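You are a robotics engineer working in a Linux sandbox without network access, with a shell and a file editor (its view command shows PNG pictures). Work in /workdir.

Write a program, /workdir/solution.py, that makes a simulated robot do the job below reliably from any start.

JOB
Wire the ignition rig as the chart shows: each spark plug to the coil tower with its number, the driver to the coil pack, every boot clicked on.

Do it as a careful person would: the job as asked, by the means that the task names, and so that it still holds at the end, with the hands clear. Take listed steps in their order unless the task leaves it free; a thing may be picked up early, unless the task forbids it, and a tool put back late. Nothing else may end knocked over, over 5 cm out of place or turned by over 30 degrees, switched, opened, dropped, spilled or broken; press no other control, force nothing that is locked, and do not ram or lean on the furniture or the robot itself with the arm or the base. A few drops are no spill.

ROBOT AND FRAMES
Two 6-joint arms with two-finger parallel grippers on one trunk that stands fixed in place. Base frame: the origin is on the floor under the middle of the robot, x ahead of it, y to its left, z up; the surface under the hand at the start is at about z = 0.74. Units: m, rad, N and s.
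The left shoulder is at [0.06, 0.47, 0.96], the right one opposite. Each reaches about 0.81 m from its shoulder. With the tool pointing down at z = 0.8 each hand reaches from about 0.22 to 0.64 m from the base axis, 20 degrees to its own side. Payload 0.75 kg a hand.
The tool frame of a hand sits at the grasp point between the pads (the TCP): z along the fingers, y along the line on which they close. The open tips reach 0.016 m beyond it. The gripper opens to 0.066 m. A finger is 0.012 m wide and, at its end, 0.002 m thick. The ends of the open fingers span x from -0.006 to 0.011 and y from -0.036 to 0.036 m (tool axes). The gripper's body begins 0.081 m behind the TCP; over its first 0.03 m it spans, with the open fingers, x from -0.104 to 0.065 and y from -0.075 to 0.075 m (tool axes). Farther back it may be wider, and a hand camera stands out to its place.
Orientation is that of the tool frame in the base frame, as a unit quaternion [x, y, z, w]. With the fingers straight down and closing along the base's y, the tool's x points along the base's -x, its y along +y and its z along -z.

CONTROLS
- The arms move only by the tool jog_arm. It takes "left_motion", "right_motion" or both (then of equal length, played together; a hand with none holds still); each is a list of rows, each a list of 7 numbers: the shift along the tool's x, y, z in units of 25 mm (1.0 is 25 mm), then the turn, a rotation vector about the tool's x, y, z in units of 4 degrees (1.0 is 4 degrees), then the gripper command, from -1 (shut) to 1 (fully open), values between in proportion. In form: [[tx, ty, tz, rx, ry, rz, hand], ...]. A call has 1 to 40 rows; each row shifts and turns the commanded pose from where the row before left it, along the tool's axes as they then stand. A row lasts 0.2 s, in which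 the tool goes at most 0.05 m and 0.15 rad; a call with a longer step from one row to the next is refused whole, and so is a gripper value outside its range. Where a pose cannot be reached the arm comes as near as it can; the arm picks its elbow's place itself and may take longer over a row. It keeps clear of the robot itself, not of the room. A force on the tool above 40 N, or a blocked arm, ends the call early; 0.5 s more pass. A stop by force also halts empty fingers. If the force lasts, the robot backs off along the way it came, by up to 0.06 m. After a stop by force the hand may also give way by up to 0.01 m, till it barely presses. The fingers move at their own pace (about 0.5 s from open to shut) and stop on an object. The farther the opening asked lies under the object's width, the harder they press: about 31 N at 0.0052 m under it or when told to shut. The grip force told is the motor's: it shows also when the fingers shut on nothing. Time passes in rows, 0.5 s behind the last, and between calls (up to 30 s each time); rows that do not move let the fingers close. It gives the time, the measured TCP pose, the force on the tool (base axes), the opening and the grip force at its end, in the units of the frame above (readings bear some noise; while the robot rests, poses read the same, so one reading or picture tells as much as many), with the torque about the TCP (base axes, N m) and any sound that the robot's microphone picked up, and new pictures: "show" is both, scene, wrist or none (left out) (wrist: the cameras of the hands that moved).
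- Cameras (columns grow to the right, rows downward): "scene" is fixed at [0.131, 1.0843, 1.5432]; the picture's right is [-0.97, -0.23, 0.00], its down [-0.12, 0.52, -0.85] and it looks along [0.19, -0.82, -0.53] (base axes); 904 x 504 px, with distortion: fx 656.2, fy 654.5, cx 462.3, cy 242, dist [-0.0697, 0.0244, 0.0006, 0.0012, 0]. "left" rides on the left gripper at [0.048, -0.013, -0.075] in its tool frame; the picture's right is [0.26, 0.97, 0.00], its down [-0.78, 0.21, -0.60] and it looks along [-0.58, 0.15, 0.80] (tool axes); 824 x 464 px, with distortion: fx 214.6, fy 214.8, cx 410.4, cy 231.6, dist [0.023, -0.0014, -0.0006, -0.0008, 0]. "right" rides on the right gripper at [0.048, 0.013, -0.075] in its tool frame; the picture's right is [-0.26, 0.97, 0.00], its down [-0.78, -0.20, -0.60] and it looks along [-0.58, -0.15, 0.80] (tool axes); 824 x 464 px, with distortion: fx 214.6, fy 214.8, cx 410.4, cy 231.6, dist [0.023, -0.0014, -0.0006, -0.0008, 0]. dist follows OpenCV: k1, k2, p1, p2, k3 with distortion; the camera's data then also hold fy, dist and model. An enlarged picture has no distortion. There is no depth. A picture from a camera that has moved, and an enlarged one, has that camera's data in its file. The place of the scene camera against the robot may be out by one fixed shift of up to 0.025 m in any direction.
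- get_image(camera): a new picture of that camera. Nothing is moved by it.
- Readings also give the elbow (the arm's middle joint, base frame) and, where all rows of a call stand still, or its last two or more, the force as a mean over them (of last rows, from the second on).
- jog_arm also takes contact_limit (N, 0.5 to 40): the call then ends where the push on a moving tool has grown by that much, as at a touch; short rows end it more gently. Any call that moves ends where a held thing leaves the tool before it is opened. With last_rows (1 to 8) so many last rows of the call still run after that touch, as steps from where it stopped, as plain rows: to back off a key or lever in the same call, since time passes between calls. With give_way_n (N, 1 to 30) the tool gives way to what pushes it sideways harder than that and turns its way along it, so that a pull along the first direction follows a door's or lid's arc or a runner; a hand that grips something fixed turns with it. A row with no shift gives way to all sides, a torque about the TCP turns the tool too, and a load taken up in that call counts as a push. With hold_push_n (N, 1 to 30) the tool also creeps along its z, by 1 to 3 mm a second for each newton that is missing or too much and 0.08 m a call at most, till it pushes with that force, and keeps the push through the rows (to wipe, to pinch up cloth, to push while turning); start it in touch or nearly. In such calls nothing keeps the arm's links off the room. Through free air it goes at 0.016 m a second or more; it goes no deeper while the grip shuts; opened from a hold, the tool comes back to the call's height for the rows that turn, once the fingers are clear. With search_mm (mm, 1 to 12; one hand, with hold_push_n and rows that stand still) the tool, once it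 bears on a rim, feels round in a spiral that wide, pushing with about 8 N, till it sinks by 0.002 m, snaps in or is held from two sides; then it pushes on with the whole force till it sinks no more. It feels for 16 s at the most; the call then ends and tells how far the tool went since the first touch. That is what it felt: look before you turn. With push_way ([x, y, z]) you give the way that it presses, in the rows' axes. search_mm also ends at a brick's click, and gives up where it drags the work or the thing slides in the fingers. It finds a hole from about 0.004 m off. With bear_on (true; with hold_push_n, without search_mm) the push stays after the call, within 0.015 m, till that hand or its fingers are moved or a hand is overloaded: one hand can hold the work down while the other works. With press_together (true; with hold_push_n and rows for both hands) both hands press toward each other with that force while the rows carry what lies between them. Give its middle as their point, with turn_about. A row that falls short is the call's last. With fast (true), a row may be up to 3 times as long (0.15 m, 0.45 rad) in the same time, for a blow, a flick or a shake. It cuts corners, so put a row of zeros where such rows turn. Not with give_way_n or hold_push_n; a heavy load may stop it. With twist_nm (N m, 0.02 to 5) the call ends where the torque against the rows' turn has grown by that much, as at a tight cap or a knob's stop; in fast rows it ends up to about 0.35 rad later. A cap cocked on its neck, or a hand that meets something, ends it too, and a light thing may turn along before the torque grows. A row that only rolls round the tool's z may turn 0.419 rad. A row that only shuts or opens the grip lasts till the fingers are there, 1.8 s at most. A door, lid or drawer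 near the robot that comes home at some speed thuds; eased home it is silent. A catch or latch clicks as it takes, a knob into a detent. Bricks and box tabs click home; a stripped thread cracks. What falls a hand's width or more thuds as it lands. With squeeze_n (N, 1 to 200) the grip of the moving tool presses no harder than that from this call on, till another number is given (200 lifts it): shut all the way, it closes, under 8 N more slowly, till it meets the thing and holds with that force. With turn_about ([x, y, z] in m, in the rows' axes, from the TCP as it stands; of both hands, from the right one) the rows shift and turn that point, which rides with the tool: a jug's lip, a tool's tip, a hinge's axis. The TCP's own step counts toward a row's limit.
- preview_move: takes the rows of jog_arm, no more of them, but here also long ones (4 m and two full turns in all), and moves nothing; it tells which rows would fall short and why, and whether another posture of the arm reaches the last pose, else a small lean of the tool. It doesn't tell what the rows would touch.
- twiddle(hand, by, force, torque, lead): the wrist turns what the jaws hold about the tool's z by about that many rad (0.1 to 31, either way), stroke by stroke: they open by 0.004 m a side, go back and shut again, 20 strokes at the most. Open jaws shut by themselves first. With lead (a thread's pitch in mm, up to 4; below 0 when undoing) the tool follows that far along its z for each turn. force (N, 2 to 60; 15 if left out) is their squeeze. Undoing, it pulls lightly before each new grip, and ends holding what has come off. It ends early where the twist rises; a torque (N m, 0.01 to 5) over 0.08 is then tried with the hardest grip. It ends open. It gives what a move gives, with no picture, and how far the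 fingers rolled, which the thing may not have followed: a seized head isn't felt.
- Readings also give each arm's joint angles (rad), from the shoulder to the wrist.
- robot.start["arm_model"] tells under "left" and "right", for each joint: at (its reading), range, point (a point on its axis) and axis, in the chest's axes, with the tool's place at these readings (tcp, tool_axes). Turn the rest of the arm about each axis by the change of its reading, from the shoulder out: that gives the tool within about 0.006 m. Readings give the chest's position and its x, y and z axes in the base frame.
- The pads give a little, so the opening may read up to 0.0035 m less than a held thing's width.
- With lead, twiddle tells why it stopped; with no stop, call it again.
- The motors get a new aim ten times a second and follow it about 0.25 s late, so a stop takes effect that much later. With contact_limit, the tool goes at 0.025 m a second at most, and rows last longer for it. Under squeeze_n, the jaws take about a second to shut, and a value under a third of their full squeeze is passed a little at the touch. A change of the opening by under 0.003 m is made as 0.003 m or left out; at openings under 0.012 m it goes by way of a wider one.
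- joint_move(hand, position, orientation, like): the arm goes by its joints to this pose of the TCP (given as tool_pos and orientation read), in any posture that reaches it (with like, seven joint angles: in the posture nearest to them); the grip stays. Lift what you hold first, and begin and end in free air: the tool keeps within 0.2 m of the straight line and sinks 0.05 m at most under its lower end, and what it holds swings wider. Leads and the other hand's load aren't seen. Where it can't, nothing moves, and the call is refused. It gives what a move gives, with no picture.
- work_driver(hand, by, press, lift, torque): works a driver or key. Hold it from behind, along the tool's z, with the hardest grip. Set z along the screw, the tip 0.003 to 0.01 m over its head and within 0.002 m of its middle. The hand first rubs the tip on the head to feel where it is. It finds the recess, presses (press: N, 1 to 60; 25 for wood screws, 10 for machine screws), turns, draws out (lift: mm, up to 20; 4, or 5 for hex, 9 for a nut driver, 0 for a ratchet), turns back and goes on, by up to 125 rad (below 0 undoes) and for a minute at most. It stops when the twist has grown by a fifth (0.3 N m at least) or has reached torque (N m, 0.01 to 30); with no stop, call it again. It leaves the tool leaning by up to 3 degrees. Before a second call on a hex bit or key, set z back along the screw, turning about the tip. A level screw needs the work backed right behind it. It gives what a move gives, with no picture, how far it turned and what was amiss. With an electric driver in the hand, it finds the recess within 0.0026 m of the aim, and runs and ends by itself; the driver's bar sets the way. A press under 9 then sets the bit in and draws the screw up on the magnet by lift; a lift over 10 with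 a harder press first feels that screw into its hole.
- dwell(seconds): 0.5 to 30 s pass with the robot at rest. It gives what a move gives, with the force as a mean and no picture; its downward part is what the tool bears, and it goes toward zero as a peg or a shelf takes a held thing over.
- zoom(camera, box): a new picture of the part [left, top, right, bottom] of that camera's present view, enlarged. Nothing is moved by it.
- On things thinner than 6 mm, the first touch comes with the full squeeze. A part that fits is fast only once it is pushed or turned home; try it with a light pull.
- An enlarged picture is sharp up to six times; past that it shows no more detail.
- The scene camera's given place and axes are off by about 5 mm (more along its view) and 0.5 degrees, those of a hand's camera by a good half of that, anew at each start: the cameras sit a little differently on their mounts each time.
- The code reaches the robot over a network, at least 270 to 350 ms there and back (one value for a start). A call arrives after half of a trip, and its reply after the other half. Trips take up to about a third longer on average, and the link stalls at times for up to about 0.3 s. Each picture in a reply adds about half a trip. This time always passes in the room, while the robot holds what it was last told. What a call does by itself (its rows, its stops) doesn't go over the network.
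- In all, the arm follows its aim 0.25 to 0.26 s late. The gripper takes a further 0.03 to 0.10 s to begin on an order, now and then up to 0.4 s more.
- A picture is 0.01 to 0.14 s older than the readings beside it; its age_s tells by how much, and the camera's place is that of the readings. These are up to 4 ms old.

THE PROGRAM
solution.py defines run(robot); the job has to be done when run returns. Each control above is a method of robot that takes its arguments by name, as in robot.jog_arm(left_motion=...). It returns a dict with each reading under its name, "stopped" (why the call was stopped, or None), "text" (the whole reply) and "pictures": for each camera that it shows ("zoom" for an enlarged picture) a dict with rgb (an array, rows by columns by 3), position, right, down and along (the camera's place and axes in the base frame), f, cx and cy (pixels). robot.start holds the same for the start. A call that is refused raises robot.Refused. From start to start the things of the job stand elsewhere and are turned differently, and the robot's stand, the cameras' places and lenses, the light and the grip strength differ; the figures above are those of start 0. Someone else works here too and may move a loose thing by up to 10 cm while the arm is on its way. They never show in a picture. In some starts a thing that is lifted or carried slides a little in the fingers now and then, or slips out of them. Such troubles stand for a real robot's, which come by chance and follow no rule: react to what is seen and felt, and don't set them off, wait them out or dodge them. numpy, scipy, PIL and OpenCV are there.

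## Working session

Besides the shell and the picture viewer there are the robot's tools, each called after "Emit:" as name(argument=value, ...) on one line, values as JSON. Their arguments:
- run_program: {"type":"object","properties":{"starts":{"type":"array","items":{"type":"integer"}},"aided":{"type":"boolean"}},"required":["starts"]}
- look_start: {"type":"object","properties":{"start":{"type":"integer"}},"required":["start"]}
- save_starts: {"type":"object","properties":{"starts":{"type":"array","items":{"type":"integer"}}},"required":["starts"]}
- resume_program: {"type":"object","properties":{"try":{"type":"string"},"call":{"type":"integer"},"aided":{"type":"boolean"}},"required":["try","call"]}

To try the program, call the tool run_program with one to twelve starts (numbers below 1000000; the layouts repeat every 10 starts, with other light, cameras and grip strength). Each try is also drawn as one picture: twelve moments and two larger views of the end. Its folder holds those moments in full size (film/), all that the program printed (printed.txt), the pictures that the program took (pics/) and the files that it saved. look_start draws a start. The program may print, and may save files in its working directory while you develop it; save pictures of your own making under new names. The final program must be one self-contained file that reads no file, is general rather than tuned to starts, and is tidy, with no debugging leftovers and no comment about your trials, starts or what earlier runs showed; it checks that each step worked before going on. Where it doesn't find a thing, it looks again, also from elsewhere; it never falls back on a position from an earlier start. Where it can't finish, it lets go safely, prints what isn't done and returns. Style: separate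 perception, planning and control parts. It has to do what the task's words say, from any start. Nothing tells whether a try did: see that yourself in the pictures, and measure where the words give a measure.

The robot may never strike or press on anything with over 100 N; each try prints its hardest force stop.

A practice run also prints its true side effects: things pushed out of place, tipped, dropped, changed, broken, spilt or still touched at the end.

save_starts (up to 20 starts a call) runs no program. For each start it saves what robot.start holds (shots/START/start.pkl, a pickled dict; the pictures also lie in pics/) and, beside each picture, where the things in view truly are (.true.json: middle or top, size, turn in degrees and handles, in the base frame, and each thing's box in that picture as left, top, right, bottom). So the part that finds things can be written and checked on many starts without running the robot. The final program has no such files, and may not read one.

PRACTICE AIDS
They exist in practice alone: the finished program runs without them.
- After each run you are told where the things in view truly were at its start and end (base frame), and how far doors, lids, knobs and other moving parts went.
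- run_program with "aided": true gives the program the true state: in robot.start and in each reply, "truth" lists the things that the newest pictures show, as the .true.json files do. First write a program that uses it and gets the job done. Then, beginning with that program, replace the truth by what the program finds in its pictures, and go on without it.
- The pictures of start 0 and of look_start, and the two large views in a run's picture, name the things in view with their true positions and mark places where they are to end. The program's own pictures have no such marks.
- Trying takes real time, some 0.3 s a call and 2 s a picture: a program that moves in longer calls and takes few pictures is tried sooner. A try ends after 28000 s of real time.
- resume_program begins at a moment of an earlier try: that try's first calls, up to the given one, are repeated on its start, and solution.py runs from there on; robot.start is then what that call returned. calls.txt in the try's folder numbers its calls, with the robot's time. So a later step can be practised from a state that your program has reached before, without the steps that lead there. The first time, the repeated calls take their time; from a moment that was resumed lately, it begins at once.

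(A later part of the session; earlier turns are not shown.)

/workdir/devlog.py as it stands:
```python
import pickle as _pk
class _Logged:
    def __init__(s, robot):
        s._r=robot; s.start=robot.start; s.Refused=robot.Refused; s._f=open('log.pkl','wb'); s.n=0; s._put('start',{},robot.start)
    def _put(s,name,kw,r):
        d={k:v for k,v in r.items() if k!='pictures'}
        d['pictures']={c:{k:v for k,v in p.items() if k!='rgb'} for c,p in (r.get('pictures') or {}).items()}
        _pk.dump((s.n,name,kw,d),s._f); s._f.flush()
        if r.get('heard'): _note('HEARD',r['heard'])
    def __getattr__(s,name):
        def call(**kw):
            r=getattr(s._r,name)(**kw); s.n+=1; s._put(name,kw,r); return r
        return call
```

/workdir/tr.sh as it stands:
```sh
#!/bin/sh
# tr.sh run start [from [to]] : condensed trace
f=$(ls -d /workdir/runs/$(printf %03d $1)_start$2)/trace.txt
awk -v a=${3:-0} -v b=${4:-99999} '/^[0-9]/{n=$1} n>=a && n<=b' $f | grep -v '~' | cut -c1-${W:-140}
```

Emit:
run_program(starts=[40,41,42,43,44,45,46,47,48,49], aided=true)

```text
start 40: the program ran to its end; ended at 1351 s after 1027 calls; force stops 0; side effects: none; picture: runs/015_start40/film.png
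truly, at the start (base frame, m): blue lead middle [0.249, -0.032, 0.745]; blue lead boot middle [0.271, 0.24, 0.749], turned -4.0 degrees; blue lead boot middle [0.228, -0.304, 0.749], turned 175.0 degrees; blue lead middle [0.386, -0.098, 0.745]; blue lead boot middle [0.432, 0.171, 0.75], turned 176.0 degrees; blue lead boot middle [0.351, -0.369, 0.749], turned -6.0 degrees; blue lead middle [0.372, 0.071, 0.745]; blue lead boot middle [0.391, 0.344, 0.749], turned -4.0 degrees; blue lead boot middle [0.353, -0.201, 0.749], turned 176.0 degrees; blue lead middle [0.426, 0.074, 0.745]; blue lead boot middle [0.435, 0.347, 0.749], turned -2.0 degrees; blue lead boot middle [0.413, -0.199, 0.749], turned 171.0 degrees; yellow lead middle [0.445, -0.148, 0.746]; yellow lead boot middle [0.442, 0.015, 0.751], turned -179.0 degrees; yellow lead boot middle [0.449, -0.311, 0.751], turned -179.0 degrees
truly, at the end (base frame, m): blue lead middle [0.365, 0.143, 0.776]; blue lead boot middle [0.486, 0.299, 0.793], turned 100.0 degrees; blue lead boot middle [0.487, -0.01, 0.792], turned 102.0 degrees; blue lead middle [0.381, 0.044, 0.773]; blue lead boot middle [0.487, 0.23, 0.792], turned -90.0 degrees; blue lead boot middle [0.487, -0.136, 0.792], turned 77.0 degrees; blue lead middle [0.357, 0.035, 0.766]; blue lead boot middle [0.486, 0.16, 0.792], turned 82.0 degrees; blue lead boot middle [0.487, -0.094, 0.792], turned -100.0 degrees; blue lead middle [0.357, 0.034, 0.767]; blue lead boot middle [0.487, 0.09, 0.792], turned -90.0 degrees; blue lead boot middle [0.487, -0.053, 0.792], turned -96.0 degrees; yellow lead middle [0.402, -0.251, 0.782]; yellow lead boot middle [0.487, -0.184, 0.792], turned -88.0 degrees; yellow lead boot middle [0.487, -0.31, 0.792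], turned -91.0 degrees
Trying again: a move was cut short: the held thing left the tool (forced).
Trying again: a move was cut short: the held thing left the tool (forced).
The rig is wired: all ten boots clicked on and were seen to sit home.

start 41: the program ran to its end; ended at 1203 s after 791 calls; force stops 0; side effects: none; picture: runs/015_start41/film.png
truly, at the start (base frame, m): blue lead middle [0.27, 0.099, 0.745]; blue lead boot middle [0.282, 0.372, 0.749], turned -2.0 degrees; blue lead boot middle [0.258, -0.173, 0.749], turned 177.0 degrees; blue lead middle [0.302, -0.012, 0.745]; blue lead boot middle [0.327, 0.26, 0.749], turned -6.0 degrees; blue lead boot middle [0.276, -0.284, 0.749], turned 175.0 degrees; blue lead middle [0.378, 0.135, 0.745]; blue lead boot middle [0.414, 0.406, 0.749], turned -10.0 degrees; blue lead boot middle [0.353, -0.137, 0.749], turned 173.0 degrees; blue lead middle [0.394, -0.022, 0.745]; blue lead boot middle [0.436, 0.247, 0.749], turned -12.0 degrees; blue lead boot middle [0.369, -0.294, 0.749], turned 175.0 degrees; yellow lead middle [0.467, -0.155, 0.746]; yellow lead boot middle [0.464, 0.008, 0.751], turned -179.0 degrees; yellow lead boot middle [0.47, -0.318, 0.751], turned -179.0 degrees
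truly, at the end (base frame, m): blue lead middle [0.366, 0.196, 0.773]; blue lead boot middle [0.487, 0.35, 0.792], turned 87.0 degrees; blue lead boot middle [0.487, 0.04, 0.792], turned -92.0 degrees; blue lead middle [0.377, 0.096, 0.776]; blue lead boot middle [0.487, 0.279, 0.792], turned -84.0 degrees; blue lead boot middle [0.487, -0.086, 0.792], turned -92.0 degrees; blue lead middle [0.357, 0.088, 0.768]; blue lead boot middle [0.487, 0.21, 0.792], turned 83.0 degrees; blue lead boot middle [0.487, -0.044, 0.792], turned -90.0 degrees; blue lead middle [0.354, 0.07, 0.763]; blue lead boot middle [0.487, 0.14, 0.792], turned 78.0 degrees; blue lead boot middle [0.487, -0.002, 0.792], turned -92.0 degrees; yellow lead middle [0.402, -0.2, 0.781]; yellow lead boot middle [0.486, -0.134, 0.792], turned 87.0 degrees; yellow lead boot middle [0.487, -0.26, 0.792], turned 96.0 degrees
Trying again: a move was cut short: the held thing left the tool (forced).
Trying again: a move was cut short: the held thing left the tool (forced).
The rig is wired: all ten boots clicked on and were seen to sit home.

start 42: the program ran to its end; ended at 1691 s after 1049 calls; force stops 4, the hardest at 40 N; side effects: none; picture: runs/015_start42/film.png
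truly, at the start (base frame, m): blue lead middle [0.265, -0.033, 0.745]; blue lead boot middle [0.264, 0.24, 0.749], turned 0.0 degrees; blue lead boot middle [0.267, -0.306, 0.749], turned 180.0 degrees; blue lead middle [0.314, 0.089, 0.745]; blue lead boot middle [0.319, 0.362, 0.749], turned -1.0 degrees; blue lead boot middle [0.308, -0.184, 0.749], turned 179.0 degrees; blue lead middle [0.347, 0.017, 0.745]; blue lead boot middle [0.347, 0.289, 0.749], turned 0.0 degrees; blue lead boot middle [0.347, -0.257, 0.749], turned -180.0 degrees; blue lead middle [0.466, 0.099, 0.745]; blue lead boot middle [0.467, 0.372, 0.749], turned 0.0 degrees; blue lead boot middle [0.466, -0.174, 0.749], turned 180.0 degrees; yellow lead middle [0.438, -0.143, 0.746]; yellow lead boot middle [0.442, 0.019, 0.751], turned 179.0 degrees; yellow lead boot middle [0.434, -0.307, 0.751], turned 179.0 degrees
truly, at the end (base frame, m): blue lead middle [0.378, 0.049, 0.782]; blue lead boot middle [0.487, 0.23, 0.792], turned 91.0 degrees; blue lead boot middle [0.487, -0.136, 0.792], turned -91.0 degrees; blue lead middle [0.353, 0.048, 0.767]; blue lead boot middle [0.487, 0.091, 0.792], turned -75.0 degrees; blue lead boot middle [0.486, -0.051, 0.791], turned -98.0 degrees; blue lead middle [0.364, 0.012, 0.766]; blue lead boot middle [0.487, -0.094, 0.792], turned -86.0 degrees; blue lead boot middle [0.486, 0.16, 0.792], turned -93.0 degrees; blue lead middle [0.371, 0.128, 0.769]; blue lead boot middle [0.487, 0.3, 0.792], turned 91.0 degrees; blue lead boot middle [0.486, -0.011, 0.792], turned 91.0 degrees; yellow lead middle [0.403, -0.251, 0.781]; yellow lead boot middle [0.487, -0.184, 0.792], turned -86.0 degrees; yellow lead boot middle [0.487, -0.31, 0.792], turned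 -90.0 degrees
Trying again: a move was cut short: stopped in row 7 (right hand): the force on the tool passed its limit at 40 N (the readings are from after the stop); the commanded pose is now the measured one.
Trying again: a blue boot is no longer where it was.
Trying again: a blue boot is no longer where it was.
Trying again: a blue boot is no longer where it was.
Trying again: a move was cut short: the held thing left the tool (forced).
Trying again: a blue boot is no longer where it was.
Trying again: a move was cut short: the held thing left the tool (forced).
Trying again: the boot slipped in the right hand.
Trying again: a blue boot is no longer where it was.
The rig is wired: all ten boots clicked on and were seen to sit home.

start 43: the program ran to its end; ended at 1463 s after 1085 calls; force stops 3, the hardest at 40 N; side effects: none; picture: runs/015_start43/film.png
truly, at the start (base frame, m): blue lead middle [0.384, -0.051, 0.745]; blue lead boot middle [0.418, 0.221, 0.749], turned -6.0 degrees; blue lead boot middle [0.353, -0.322, 0.749], turned 173.0 degrees; blue lead middle [0.287, -0.001, 0.745]; blue lead boot middle [0.307, 0.271, 0.749], turned -5.0 degrees; blue lead boot middle [0.265, -0.273, 0.749], turned 176.0 degrees; blue lead middle [0.331, 0.103, 0.745]; blue lead boot middle [0.318, 0.375, 0.749], turned 6.0 degrees; blue lead boot middle [0.314, -0.169, 0.749], turned 172.0 degrees; blue lead middle [0.415, 0.037, 0.745]; blue lead boot middle [0.443, 0.309, 0.749], turned -6.0 degrees; blue lead boot middle [0.386, -0.234, 0.749], turned 173.0 degrees; yellow lead middle [0.455, -0.047, 0.746]; yellow lead boot middle [0.432, 0.114, 0.751], turned -173.0 degrees; yellow lead boot middle [0.478, -0.209, 0.751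], turned -172.0 degrees
truly, at the end (base frame, m): blue lead middle [0.352, 0.071, 0.767]; blue lead boot middle [0.487, 0.14, 0.792], turned 89.0 degrees; blue lead boot middle [0.487, -0.002, 0.792], turned -93.0 degrees; blue lead middle [0.365, 0.197, 0.774]; blue lead boot middle [0.487, 0.35, 0.792], turned 90.0 degrees; blue lead boot middle [0.487, 0.04, 0.792], turned -91.0 degrees; blue lead middle [0.379, 0.098, 0.774]; blue lead boot middle [0.487, 0.28, 0.792], turned -94.0 degrees; blue lead boot middle [0.487, -0.086, 0.792], turned -88.0 degrees; blue lead middle [0.359, 0.082, 0.762]; blue lead boot middle [0.486, 0.21, 0.791], turned 73.0 degrees; blue lead boot middle [0.487, -0.044, 0.791], turned 111.0 degrees; yellow lead middle [0.402, -0.188, 0.794]; yellow lead boot middle [0.487, -0.26, 0.792], turned -91.0 degrees; yellow lead boot middle [0.487, -0.134, 0.792], turned -88.0 degrees
Trying again: a move was cut short: the held thing left the tool (forced).
Trying again: a move was cut short: the held thing left the tool (forced).
Trying again: a move was cut short: stopped in row 2 (right hand): the force on the tool passed its limit at 40 N (the readings are from after the stop); the commanded pose is now the measured one.
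The rig is wired: all ten boots clicked on and were seen to sit home.

start 44: the program ran to its end; ended at 1051 s after 668 calls; force stops 2, the hardest at 40 N; side effects: none; picture: runs/015_start44/film.png
truly, at the start (base frame, m): blue lead middle [0.313, -0.002, 0.745]; blue lead boot middle [0.31, 0.272, 0.749], turned 1.0 degrees; blue lead boot middle [0.316, -0.274, 0.749], turned -180.0 degrees; blue lead middle [0.371, 0.026, 0.745]; blue lead boot middle [0.346, 0.298, 0.749], turned 5.0 degrees; blue lead boot middle [0.394, -0.246, 0.749], turned -175.0 degrees; blue lead middle [0.461, 0.2, 0.745]; blue lead boot middle [0.392, 0.464, 0.749], turned 15.0 degrees; blue lead boot middle [0.53, -0.064, 0.749], turned 15.0 degrees; blue lead middle [0.464, -0.08, 0.745]; blue lead boot middle [0.44, 0.192, 0.749], turned 5.0 degrees; blue lead boot middle [0.489, -0.352, 0.749], turned -175.0 degrees; yellow lead middle [0.54, -0.068, 0.752]; yellow lead boot middle [0.547, 0.095, 0.751], turned 172.0 degrees; yellow lead boot middle [0.549, -0.231, 0.751], turned 8.0 degrees
truly, at the end (base frame, m): blue lead middle [0.406, 0.082, 0.773]; blue lead boot middle [0.537, 0.21, 0.792], turned -89.0 degrees; blue lead boot middle [0.537, -0.044, 0.791], turned -112.0 degrees; blue lead middle [0.379, 0.064, 0.745]; blue lead boot middle [0.392, 0.337, 0.749], turned -3.0 degrees; blue lead boot middle [0.38, -0.209, 0.749], turned -177.0 degrees; blue lead middle [0.401, 0.07, 0.762]; blue lead boot middle [0.536, 0.141, 0.792], turned 82.0 degrees; blue lead boot middle [0.536, -0.003, 0.791], turned -104.0 degrees; blue lead middle [0.418, 0.12, 0.759]; blue lead boot middle [0.462, 0.348, 0.75], turned -57.0 degrees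; blue lead boot middle [0.536, -0.083, 0.791], turned -87.0 degrees; yellow lead middle [0.416, 0.027, 0.767]; yellow lead boot middle [0.466, 0.18, 0.786], turned 149.0 degrees; yellow lead boot middle [0.392, -0.133, 0.752], turned -2.0 degrees
Trying again: a blue boot is no longer where it was.
Trying again: a blue boot is no longer where it was.
Trying again: the boot slipped in the left hand.
Trying again: a move was cut short: the held thing left the tool (forced).
Trying again: a move was cut short: stopped in row 6 (left hand): the force on the tool passed its limit at 40 N (the readings are from after the stop); the commanded pose is now the measured one.
Trying again: a move was cut short: stopped in row 10 (left hand): the force on the tool passed its limit at 40 N (the readings are from after the stop); the commanded pose is now the measured one.
Trying again: the loose end of a lead was not found.
Trying again: the loose end of a lead was not found.
Trying again: a blue boot is no longer where it was.
Trying again: the loose end of a lead was not found.
Trying again: a blue boot is no longer where it was.
Trying again: the loose end of a lead was not found.
Stopped because the loose end of a lead was not found. Not done: spark plug 1 from the left, spark plug 2 from the left, coil tower 1 from the left, the coil pack's input, the driver.

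start 45: the program ran to its end; ended at 1259 s after 841 calls; force stops 0; side effects: none; picture: runs/015_start45/film.png
truly, at the start (base frame, m): blue lead middle [0.264, 0.061, 0.745]; blue lead boot middle [0.276, 0.334, 0.749], turned -2.0 degrees; blue lead boot middle [0.252, -0.211, 0.749], turned 170.0 degrees; blue lead middle [0.307, -0.05, 0.745]; blue lead boot middle [0.297, 0.223, 0.749], turned 2.0 degrees; blue lead boot middle [0.315, -0.323, 0.749], turned -178.0 degrees; blue lead middle [0.381, 0.111, 0.747]; blue lead boot middle [0.45, 0.373, 0.749], turned -2.0 degrees; blue lead boot middle [0.261, -0.132, 0.757], turned 65.0 degrees; blue lead middle [0.351, 0.044, 0.745]; blue lead boot middle [0.332, 0.315, 0.749], turned 0.0 degrees; blue lead boot middle [0.419, -0.218, 0.749], turned -159.0 degrees; yellow lead middle [0.456, -0.056, 0.746]; yellow lead boot middle [0.451, 0.107, 0.751], turned -179.0 degrees; yellow lead boot middle [0.459, -0.219, 0.751], turned -179.0 degrees
truly, at the end (base frame, m): blue lead middle [0.366, 0.194, 0.774]; blue lead boot middle [0.487, 0.35, 0.792], turned 89.0 degrees; blue lead boot middle [0.487, 0.039, 0.792], turned -91.0 degrees; blue lead middle [0.349, 0.068, 0.765]; blue lead boot middle [0.487, 0.14, 0.792], turned 83.0 degrees; blue lead boot middle [0.487, -0.003, 0.791], turned -97.0 degrees; blue lead middle [0.357, 0.083, 0.77]; blue lead boot middle [0.487, 0.21, 0.792], turned -90.0 degrees; blue lead boot middle [0.487, -0.044, 0.792], turned -90.0 degrees; blue lead middle [0.381, 0.097, 0.768]; blue lead boot middle [0.487, 0.28, 0.792], turned 91.0 degrees; blue lead boot middle [0.487, -0.086, 0.792], turned -97.0 degrees; yellow lead middle [0.402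, -0.198, 0.791]; yellow lead boot middle [0.486, -0.134, 0.792], turned 90.0 degrees; yellow lead boot middle [0.486, -0.26, 0.793], turned 92.0 degrees
Trying again: a move was cut short: the held thing left the tool (forced).
Trying again: a move was cut short: the held thing left the tool (forced).
The rig is wired: all ten boots clicked on and were seen to sit home.

start 46: the program ran to its end; ended at 1009 s after 721 calls; force stops 1, the hardest at 40 N; side effects: none; picture: runs/015_start46/film.png
truly, at the start (base frame, m): blue lead middle [0.294, 0.009, 0.745]; blue lead boot middle [0.294, 0.283, 0.749], turned 0.0 degrees; blue lead boot middle [0.294, -0.263, 0.749], turned 180.0 degrees; blue lead middle [0.342, -0.071, 0.745]; blue lead boot middle [0.335, 0.202, 0.749], turned 1.0 degrees; blue lead boot middle [0.348, -0.344, 0.749], turned -179.0 degrees; blue lead middle [0.478, -0.038, 0.745]; blue lead boot middle [0.501, 0.234, 0.749], turned -5.0 degrees; blue lead boot middle [0.466, -0.311, 0.749], turned 179.0 degrees; blue lead middle [0.401, 0.049, 0.745]; blue lead boot middle [0.381, 0.321, 0.749], turned 6.0 degrees; blue lead boot middle [0.392, -0.223, 0.749], turned 170.0 degrees; yellow lead middle [0.522, -0.136, 0.746]; yellow lead boot middle [0.522, 0.027, 0.751], turned 180.0 degrees; yellow lead boot middle [0.521, -0.299, 0.751], turned -180.0 degrees
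truly, at the end (base frame, m): blue lead middle [0.431, 0.095, 0.774]; blue lead boot middle [0.536, 0.279, 0.792], turned 95.0 degrees; blue lead boot middle [0.537, -0.086, 0.792], turned 87.0 degrees; blue lead middle [0.416, 0.113, 0.769]; blue lead boot middle [0.537, 0.21, 0.792], turned 83.0 degrees; blue lead boot middle [0.536, -0.043, 0.792], turned -90.0 degrees; blue lead middle [0.416, 0.11, 0.766]; blue lead boot middle [0.537, 0.14, 0.792], turned 79.0 degrees; blue lead boot middle [0.536, -0.003, 0.791], turned -109.0 degrees; blue lead middle [0.416, 0.186, 0.764]; blue lead boot middle [0.536, 0.349, 0.791], turned 87.0 degrees; blue lead boot middle [0.536, 0.041, 0.791], turned -101.0 degrees; yellow lead middle [0.453, -0.2, 0.78]; yellow lead boot middle [0.536, -0.134, 0.792], turned 85.0 degrees; yellow lead boot middle [0.537, -0.26, 0.792], turned -117.0 degrees
Trying again: a move was cut short: the held thing left the tool (forced).
The rig is wired: all ten boots clicked on and were seen to sit home.

start 47: the program ran to its end; ended at 1188 s after 798 calls; force stops 1, the hardest at 40 N; side effects: none; picture: runs/015_start47/film.png
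truly, at the start (base frame, m): blue lead middle [0.299, -0.158, 0.745]; blue lead boot middle [0.29, 0.115, 0.749], turned 2.0 degrees; blue lead boot middle [0.309, -0.431, 0.749], turned -178.0 degrees; blue lead middle [0.373, -0.154, 0.745]; blue lead boot middle [0.374, 0.12, 0.749], turned 0.0 degrees; blue lead boot middle [0.374, -0.427, 0.749], turned -177.0 degrees; blue lead middle [0.442, 0.065, 0.747]; blue lead boot middle [0.438, 0.331, 0.749], turned -11.0 degrees; blue lead boot middle [0.529, -0.188, 0.751], turned -98.0 degrees; blue lead middle [0.47, -0.071, 0.745]; blue lead boot middle [0.465, 0.201, 0.749], turned -4.0 degrees; blue lead boot middle [0.521, -0.337, 0.749], turned -162.0 degrees; yellow lead middle [0.496, -0.099, 0.746]; yellow lead boot middle [0.481, 0.063, 0.751], turned -179.0 degrees; yellow lead boot middle [0.517, -0.261, 0.751], turned -171.0 degrees
truly, at the end (base frame, m): blue lead middle [0.428, -0.001, 0.78]; blue lead boot middle [0.537, 0.18, 0.792], turned 84.0 degrees; blue lead boot middle [0.537, -0.186, 0.792], turned -96.0 degrees; blue lead middle [0.414, 0.095, 0.775]; blue lead boot middle [0.536, 0.25, 0.792], turned 88.0 degrees; blue lead boot middle [0.537, -0.06, 0.792], turned -133.0 degrees; blue lead middle [0.409, -0.02, 0.769]; blue lead boot middle [0.537, 0.11, 0.791], turned 100.0 degrees; blue lead boot middle [0.537, -0.144, 0.792], turned 88.0 degrees; blue lead middle [0.402, -0.031, 0.763]; blue lead boot middle [0.537, 0.04, 0.791], turned -88.0 degrees; blue lead boot middle [0.537, -0.102, 0.792], turned 106.0 degrees; yellow lead middle [0.452, -0.297, 0.789]; yellow lead boot middle [0.536, -0.234, 0.792], turned 91.0 degrees; yellow lead boot middle [0.537, -0.36, 0.792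], turned 90.0 degrees
Trying again: a move was cut short: the held thing left the tool (forced).
Trying again: a move was cut short: the held thing left the tool (forced).
The rig is wired: all ten boots clicked on and were seen to sit home.

start 48: the program ran to its end; ended at 1191 s after 765 calls; force stops 9, the hardest at 40 N; side effects: spark feed a on the floor; spark feed b is still touched; picture: runs/015_start48/film.png
truly, at the start (base frame, m): blue lead middle [0.256, 0.061, 0.745]; blue lead boot middle [0.258, 0.335, 0.749], turned 0.0 degrees; blue lead boot middle [0.255, -0.211, 0.749], turned 179.0 degrees; blue lead middle [0.41, -0.194, 0.745]; blue lead boot middle [0.436, 0.078, 0.751], turned -173.0 degrees; blue lead boot middle [0.388, -0.466, 0.749], turned 174.0 degrees; blue lead middle [0.351, 0.005, 0.745]; blue lead boot middle [0.328, 0.277, 0.749], turned 5.0 degrees; blue lead boot middle [0.374, -0.267, 0.749], turned -175.0 degrees; blue lead middle [0.437, 0.003, 0.745]; blue lead boot middle [0.402, 0.273, 0.749], turned 3.0 degrees; blue lead boot middle [0.481, -0.266, 0.749], turned -174.0 degrees; yellow lead middle [0.472, -0.133, 0.759]; yellow lead boot middle [0.506, 0.019, 0.802], turned 38.0 degrees; yellow lead boot middle [0.448, -0.292, 0.751], turned 168.0 degrees
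truly, at the end (base frame, m): blue lead middle [0.3, -0.093, 0.756]; blue lead boot middle [0.487, 0.04, 0.792], turned -90.0 degrees; blue lead boot middle [0.218, -0.338, 0.75], turned -156.0 degrees; blue lead middle [0.305, 0.041, 0.758]; blue lead boot middle [0.292, 0.278, 0.75], turned 155.0 degrees; blue lead middle [0.311, -0.103, 0.75]; blue lead boot middle [0.439, 0.116, 0.753], turned -63.0 degrees; blue lead boot middle [0.305, -0.362, 0.75], turned -164.0 degrees; blue lead middle [0.353, 0.017, 0.759]; blue lead boot middle [0.43, 0.233, 0.751], turned -43.0 degrees; blue lead boot middle [0.487, -0.144, 0.792], turned -94.0 degrees; yellow lead middle [0.203, -0.135, 0.061]; yellow lead boot middle [0.284, -0.265, 0.014], turned -152.0 degrees; yellow lead boot middle [0.122, -0.036, 0.157], turned 23.0 degrees
Trying again: a move was cut short: the held thing left the tool (forced).
Trying again: a move was cut short: the held thing left the tool (forced).
Trying again: the other end of a lead was not made out.
Trying again: a move was cut short: stopped in row 4 (left hand): the force on the tool passed its limit at 40 N (the readings are from after the stop); the commanded pose is now the measured one.
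Trying again: a move was cut short: stopped in row 4 (left hand): the force on the tool passed its limit at 40 N (the readings are from after the stop); the commanded pose is now the measured one.
Trying again: a move was cut short: stopped in row 2 (left hand): the force on the tool passed its limit at 40 N (the readings are from after the stop); the commanded pose is now the measured one.
Trying again: the boot slipped in the left hand.
Trying again: a move was cut short: stopped in row 8 (left hand): the force on the tool passed its limit at 40 N (the readings are from after the stop); the commanded pose is now the measured one.
Trying again: a move was cut short: stopped in row 11 (left hand): the arm was blocked; the commanded pose is now the measured one.
Trying again: a move was cut short: stopped in row 10 (left hand): the force on the tool passed its limit at 40 N (the readings are from after the stop); the commanded pose is now the measured one.
Trying again: a move was cut short: stopped in row 7 (left hand): the force on the tool passed its limit at 40 N (the readings are from after the stop); the commanded pose is now the measured one.
Trying again: a move was cut short: stopped in row 9 (left hand): the force on the tool passed its limit at 40 N (the readings are from after the stop); the commanded pose is now the measured one.
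Stopped because a move was cut short: stopped in row 3 (left hand): the force on the tool passed its limit at 40 N (the readings are from after the stop); the commanded pose is now the measured one. Not done: spark plug 1 from the left, spark plug 2 from the left, coil tower 1 from the left, coil tower 4 from the left, the coil pack's input, the driver.

start 49: the program ran to its end; ended at 1223 s after 807 calls; force stops 0; side effects: none; picture: runs/015_start49/film.png
truly, at the start (base frame, m): blue lead middle [0.248, 0.078, 0.745]; blue lead boot middle [0.243, 0.351, 0.749], turned 1.0 degrees; blue lead boot middle [0.254, -0.195, 0.749], turned -179.0 degrees; blue lead middle [0.298, 0.08, 0.745]; blue lead boot middle [0.299, 0.354, 0.749], turned 0.0 degrees; blue lead boot middle [0.297, -0.192, 0.749], turned 180.0 degrees; blue lead middle [0.343, 0.071, 0.745]; blue lead boot middle [0.347, 0.344, 0.749], turned -1.0 degrees; blue lead boot middle [0.339, -0.202, 0.749], turned 179.0 degrees; blue lead middle [0.413, 0.077, 0.745]; blue lead boot middle [0.444, 0.349, 0.749], turned -6.0 degrees; blue lead boot middle [0.383, -0.194, 0.749], turned 173.0 degrees; yellow lead middle [0.473, -0.046, 0.746]; yellow lead boot middle [0.46, 0.116, 0.751], turned -175.0 degrees; yellow lead boot middle [0.486, -0.209, 0.751], turned -175.0 degrees
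truly, at the end (base frame, m): blue lead middle [0.366, 0.194, 0.774]; blue lead boot middle [0.486, 0.35, 0.792], turned 87.0 degrees; blue lead boot middle [0.487, 0.039, 0.792], turned -87.0 degrees; blue lead middle [0.356, 0.081, 0.769]; blue lead boot middle [0.487, 0.21, 0.792], turned -89.0 degrees; blue lead boot middle [0.487, -0.044, 0.792], turned -91.0 degrees; blue lead middle [0.351, 0.075, 0.767]; blue lead boot middle [0.487, 0.14, 0.792], turned 53.0 degrees; blue lead boot middle [0.486, -0.003, 0.792], turned 81.0 degrees; blue lead middle [0.381, 0.097, 0.768]; blue lead boot middle [0.487, 0.28, 0.792], turned 91.0 degrees; blue lead boot middle [0.487, -0.086, 0.792], turned -94.0 degrees; yellow lead middle [0.334, -0.096, 0.765]; yellow lead boot middle [0.177, -0.059, 0.739], turned -75.0 degrees; yellow lead boot middle [0.487, -0.134, 0.792], turned 88.0 degrees
Trying again: a move was cut short: the held thing left the tool (forced).
Trying again: a move was cut short: the held thing left the tool (forced).
Trying again: the loose end of a lead was not found.
Trying again: the loose end of a lead was not found.
Trying again: the loose end of a lead was not found.
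Trying again: the loose end of a lead was not found.
Trying again: the loose end of a lead was not found.
Trying again: the loose end of a lead was not found.
Trying again: the loose end of a lead was not found.
Trying again: the loose end of a lead was not found.
Trying again: the loose end of a lead was not found.
Trying again: the loose end of a lead was not found.
Stopped because the loose end of a lead was not found. Not done: the driver.
```

```bash
cd /workdir
cat > ts.sh <<'E'
#!/bin/sh
W=200 /workdir/tr.sh "$@" | grep -v '^          <' | grep -vE 'sight_rig -> True|survey ->|seating_roll|look_at_boot|see_post (left|right)|HEARD|follower \[|newcomer \[| grasp (left|right|->)|choose_grip -> .G|tug |next_pair|see_post -> <. . ?1[456]|lay_down (left|right)|seat (l|r)|recover' | sed -E 's/\.[0-9]([] ])/\1/g; s/ +/ /g; s/ steps.*//; s/feel_and_see_held/held/; s/stopped in row//; s/the force on the tool passed its limit.*/40N/' | grep -vE "${X:-held -> True <. .-1[2-8] -?[012] (1[6-9]|2[012])\] .-(4[89]|5[0-3])}" | cut -c1-${W:-110}
E
chmod +x ts.sh; ./ts.sh 15 48 | sed -n '/SCRAMBLED/,$p' | head -120
```

```text
97 SCRAMBLED
97 begin_plug_lead [[0 4] [1 7] [2 6] [3 5]]
103 check_posts []
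103 shift <b [-142 -99 -40] [ 13 -56 0] 0.94> right None 0.0220
119 lay_down -> <b [-165 -256 -40] [ 5 -57 0] 1.00>
119 begin_plug_lead [[0 4] [1 7] [2 6] [3 5]]
125 check_posts []
125 take left <b [-55 160 -40] [ 5 57 0] 0.92>
136 take_other_end left
145 follower -> <b [-104 -393 -40] [ -3 -57 0] 0.88>
145 take right <b [-104 -393 -40] [ -3 -57 0] 0.88>
155 carry 3 5
185 PUSH 3 click
192 finish_lead 5 3
194 held -> True <b [-11 -0 16] [-50 -1 28] 0.90> w=0.0177
199 held -> True <b [-11 -0 17] [-50 -1 28] 0.79> w=0.0177
215 PUSH 5 click
222 begin_plug_lead [[0 4] [1 7] [2 6]]
228 check_posts []
228 take right <b [ -3 -228 -40] [ 18 -54 0] 0.98>
228 choose_grip -> [None inf]
228 shift <b [ -3 -228 -40] [ 18 -54 0] 0.98> right None 0.0220
242 lay_down -> <b [ -63 -277 -40] [ 4 -57 0] 1.00>
252 take_other_end right
261 follower -> <b [-92 275 -40] [ 0 57 0] 0.92>
261 take left <b [-92 275 -40] [ 0 57 0] 0.92>
271 carry 2 6
301 PUSH 2 click
308 finish_lead 6 2
311 DROP right <b [-34 -84 0] [57 0 0] 0.87>
314 FAILED a move was cut short: the held thing left the tool (forced)
317 held -> False <b [-13 -0 18] [-50 -1 28] 0.87> w=0.0
321 finish_lead 6 2
327 check_posts []
327 newcomer -> <b [ -89. -199 -40] [ 35 -45 0] 0.98>
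328 take right <b [ -89. -199 -40] [ 35 -45 0] 0.98>
339 held -> True <b [-13. -0 20] [-51 1 27] 0.71> w=0.0171
364 PUSH 6 click
371 begin_plug_lead [[0 4] [1 7]]
377 check_posts []
377 take right <b [-120 -231 -40] [ 5 -57 0] 0.95>
387 take_other_end right
396 follower -> <b [-163 323 -40] [-4 57 0] 0.80>
396 take left <b [-163 323 -40] [-4 57 0] 0.80>
406 carry 1 7
411 held -> True <b [-14 -0 19. ] [-50 0 28] 0.87> w=0.0177
414 DROP left <b [-20 240 -1] [57 0 0] 0.87>
417 FAILED a move was cut short: the held thing left the tool (forced)
418 held -> False <b [-14 -0 19. ] [-50 0 28] 0.87> w=0.0
424 begin_plug_lead [[0 4] [1 7]]
424 take_other_end right
424 hoist right
435 follower -> None
440 follower -> None
445 follower -> None
450 follower -> None
455 follower -> None
455 put_away right
460 lay_down -> <b [ -92. -366 -40] [ 28 -50 0] 1.00>
460 FAILED the other end of a lead was not made out
464 begin_plug_lead [[0 4] [1 7]]
470 check_posts []
470 shift <b [-67 127 -40] [36 44 0] 0.79> left None 0.0220
480 send -> BIGLAG left [ 10 -71 -23 13 14 -3. ] [ 0 0 1 -0 1. 1] [ 7 -2 -18]
481 send -> STOP  4 (left hand): 40N
482 FAILED a move was cut short:  4 (left hand): 40N
484 held -> True <b [-34 1 7] [-56 2 -10] 0.67> w=0.0162
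484 put_away left
485 send -> STOP  4 (left hand): 40N
486 FAILED a move was cut short:  4 (left hand): 40N
488 held -> True <b [-34 1 7] [-56 3 -10] 0.69> w=0.0162
488 put_away left
489 send -> BIGLAG left [ 4 -94 -6 7. 17 8] [ 0 0 1 -0 1. 1] [ 16. -14 -25]
490 send -> STOP  2 (left hand): 40N
491 FAILED a move was cut short:  2 (left hand): 40N
493 held -> True <b [-34 1 7] [-56 2 -10] 0.68> w=0.0162
493 put_away left
494 send -> BIGLAG left [ 4 -93 -1 8. 14 5] [ 0 0 1 -0 1. 1] [ 18 -14 -24]
499 lay_down -> <b [-93 275 -40] [22 53 0] 1.00>
502 begin_plug_lead [[0 4] [1 7]]
508 check_posts [3]
512 see_post -> None
513 finish_lead 3 5
519 check_posts []
519 newcomer -> <b [-100 275 -40] [17 55 0] 0.85>
520 take left <b [-100 275 -40] [17 55 0] 0.85>
530 held -> True <b [-5 3 19] [-36 7 44] 0.61> w=0.0177
546 held -> True <b [-0 -3 3] [-40 -3 41] 0.56> w=0.0174
546 FAILED the boot slipped in the left hand
548 held -> True <b [-15 -3 25] [-33 -1 47] 0.68> w=0.0174
548 put_away left
553 lay_down -> <b [-162 291 -40] [-7 57 0] 1.00>
556 finish_lead 3 5
562 check_posts []
562 newcomer -> <b [-153 293 -40] [-6 57 0] 0.95>
563 take left <b [-153 293 -40] [-6 57 0] 0.95>
573 held -> True <b [-14 0. 16] [-50 1 29] 0.81> w=0.0168
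604 PUSH 3 click
611 begin_plug_lead [[0 4] [1 7]]
617 check_posts []
617 take left <b [-60 162 -40] [31 48 0] 0.83>
628 held -> True <b [-11 -0 22] [-52 -2 24] 0.80> w=0.0168
628 take_other_end left
637 follower -> None
642 follower -> None
642 hoist left
643 send -> STOP  8 (left hand): 40N
644 FAILED a move was cut short:  8 (left hand): 40N
646 held -> True <b [-16 -0 43] [-30 1 49] 0.70> w=0.0165
646 put_away left
647 send -> BIGLAG left [ 2 -91 -15 0 21 1] [ 0 0 1 -0 1 2. ] [ 12 -9 -26]
648 send -> STOP  11 (left hand): the arm was blocked; the commanded pose is now the measured one
649 FAILED a move was cut short:  11 (left hand): the arm was blocked; the commanded pose is now the measured 
651 held -> True <b [-21 3 54] [-30 2 49] 0.62> w=0.0165
651 put_away left
652 send -> BIGLAG left [ 8 -89 -3 1 41 25] [ 1. 0 1 -0 1 2] [ 19 -14 -25]
657 lay_down -> <b [-114 291 -40] [ 0 57 0] 1.00>
660 begin_plug_lead [[0 4] [1 7]]
666 check_posts [2]
670 see_post -> None
```

View /workdir/runs/015_start48/film.png

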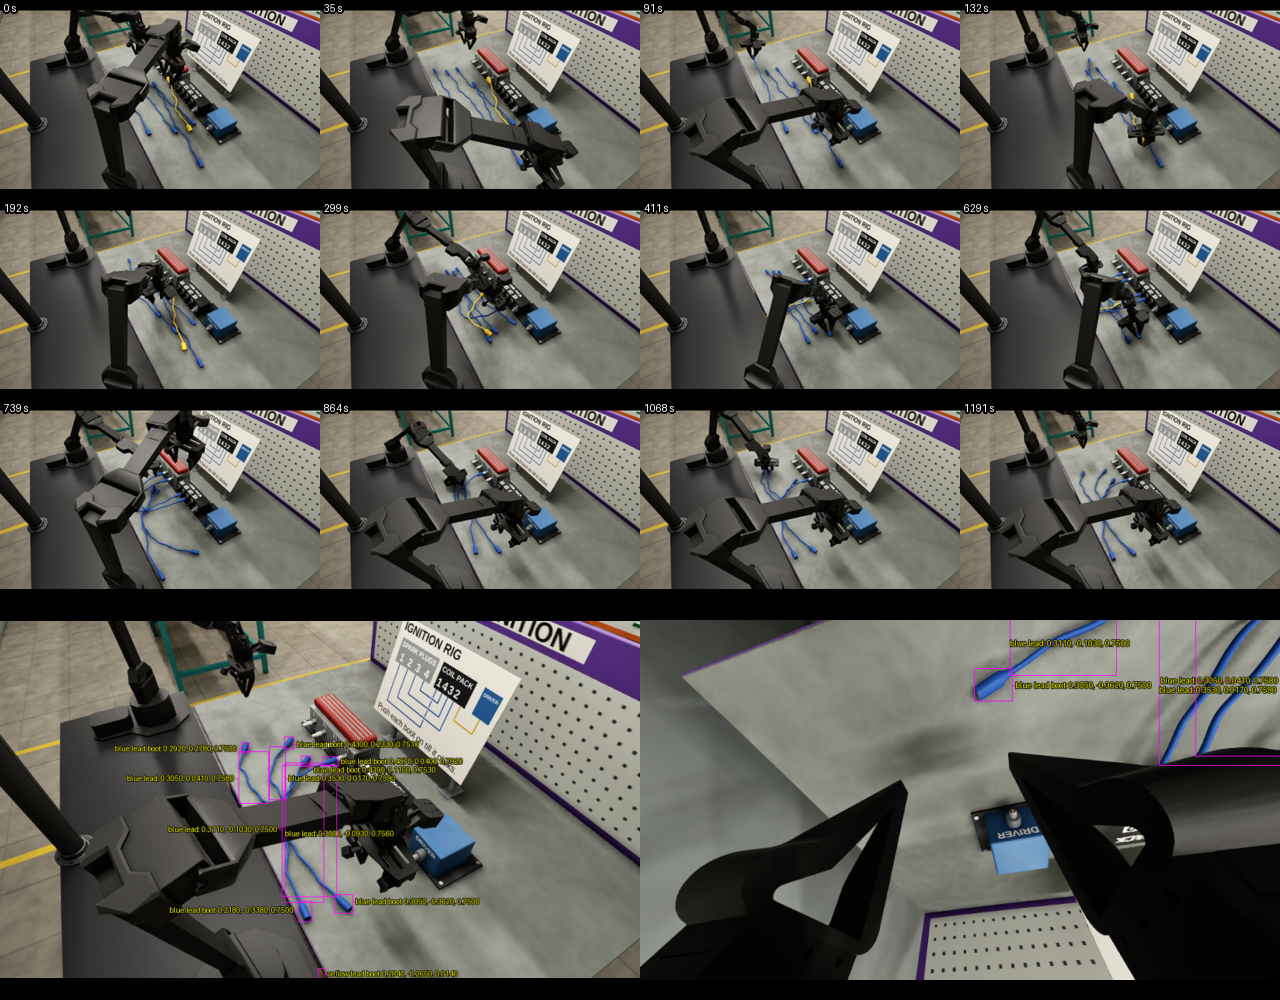

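```bash
cd /workdir && ls && wc -l src/*.py && cat build.sh
```

```text
build.sh
devlog.py
devtail.py
devtrouble.py
ed.py
exp.py
exp11.py
exp13.py
exp5.py
exp7.py
exp8.py
lag.pkl
layouts.pkl
mosaic.py
old10
old14
old5
old7
old8
pics
pv.py
runs
shots
solution.py
src
start0
t1.py
t10.py
t11.py
t12.py
t13.py
t14.py
t15.py
t16.py
t17.py
t18.py
t19.py
t2.py
t20.py
t21.py
t22.py
t23.py
t24.py
t25.py
t26.py
t27.py
t28.py
t29.py
t3.py
t30.py
t4.py
t5.py
t6.py
t7.py
t8.py
t9.py
tools.py
tr.sh
ts.sh
view
   95 src/a_geometry.py
   62 src/b_kinematics.py
  149 src/c_models.py
  185 src/d_fitting.py
  142 src/e_calibration.py
  201 src/f_boots.py
  281 src/g_planning.py
  240 src/m_arm.py
   85 src/n_looking.py
  247 src/o_handling.py
  299 src/z_job.py
 1986 total
#!/bin/sh
# dev build (with tracing): build.sh [setbacks [scramble drops chance]]; "build.sh final" for the clean one
cd /workdir
if [ "$1" = final ]; then cat src/*.py > solution.py; else cat devlog.py src/*.py devtail.py > solution.py; echo "Job.MOST_SETBACKS=${1:-6}" >> solution.py
if [ -n "$2" ]; then cat devtrouble.py >> solution.py; echo "SCRAMBLE,DROPS,DROP_CHANCE=$2,${3:-0},${4:-0.04}" >> solution.py; fi; fi
python -c "import solution"
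```

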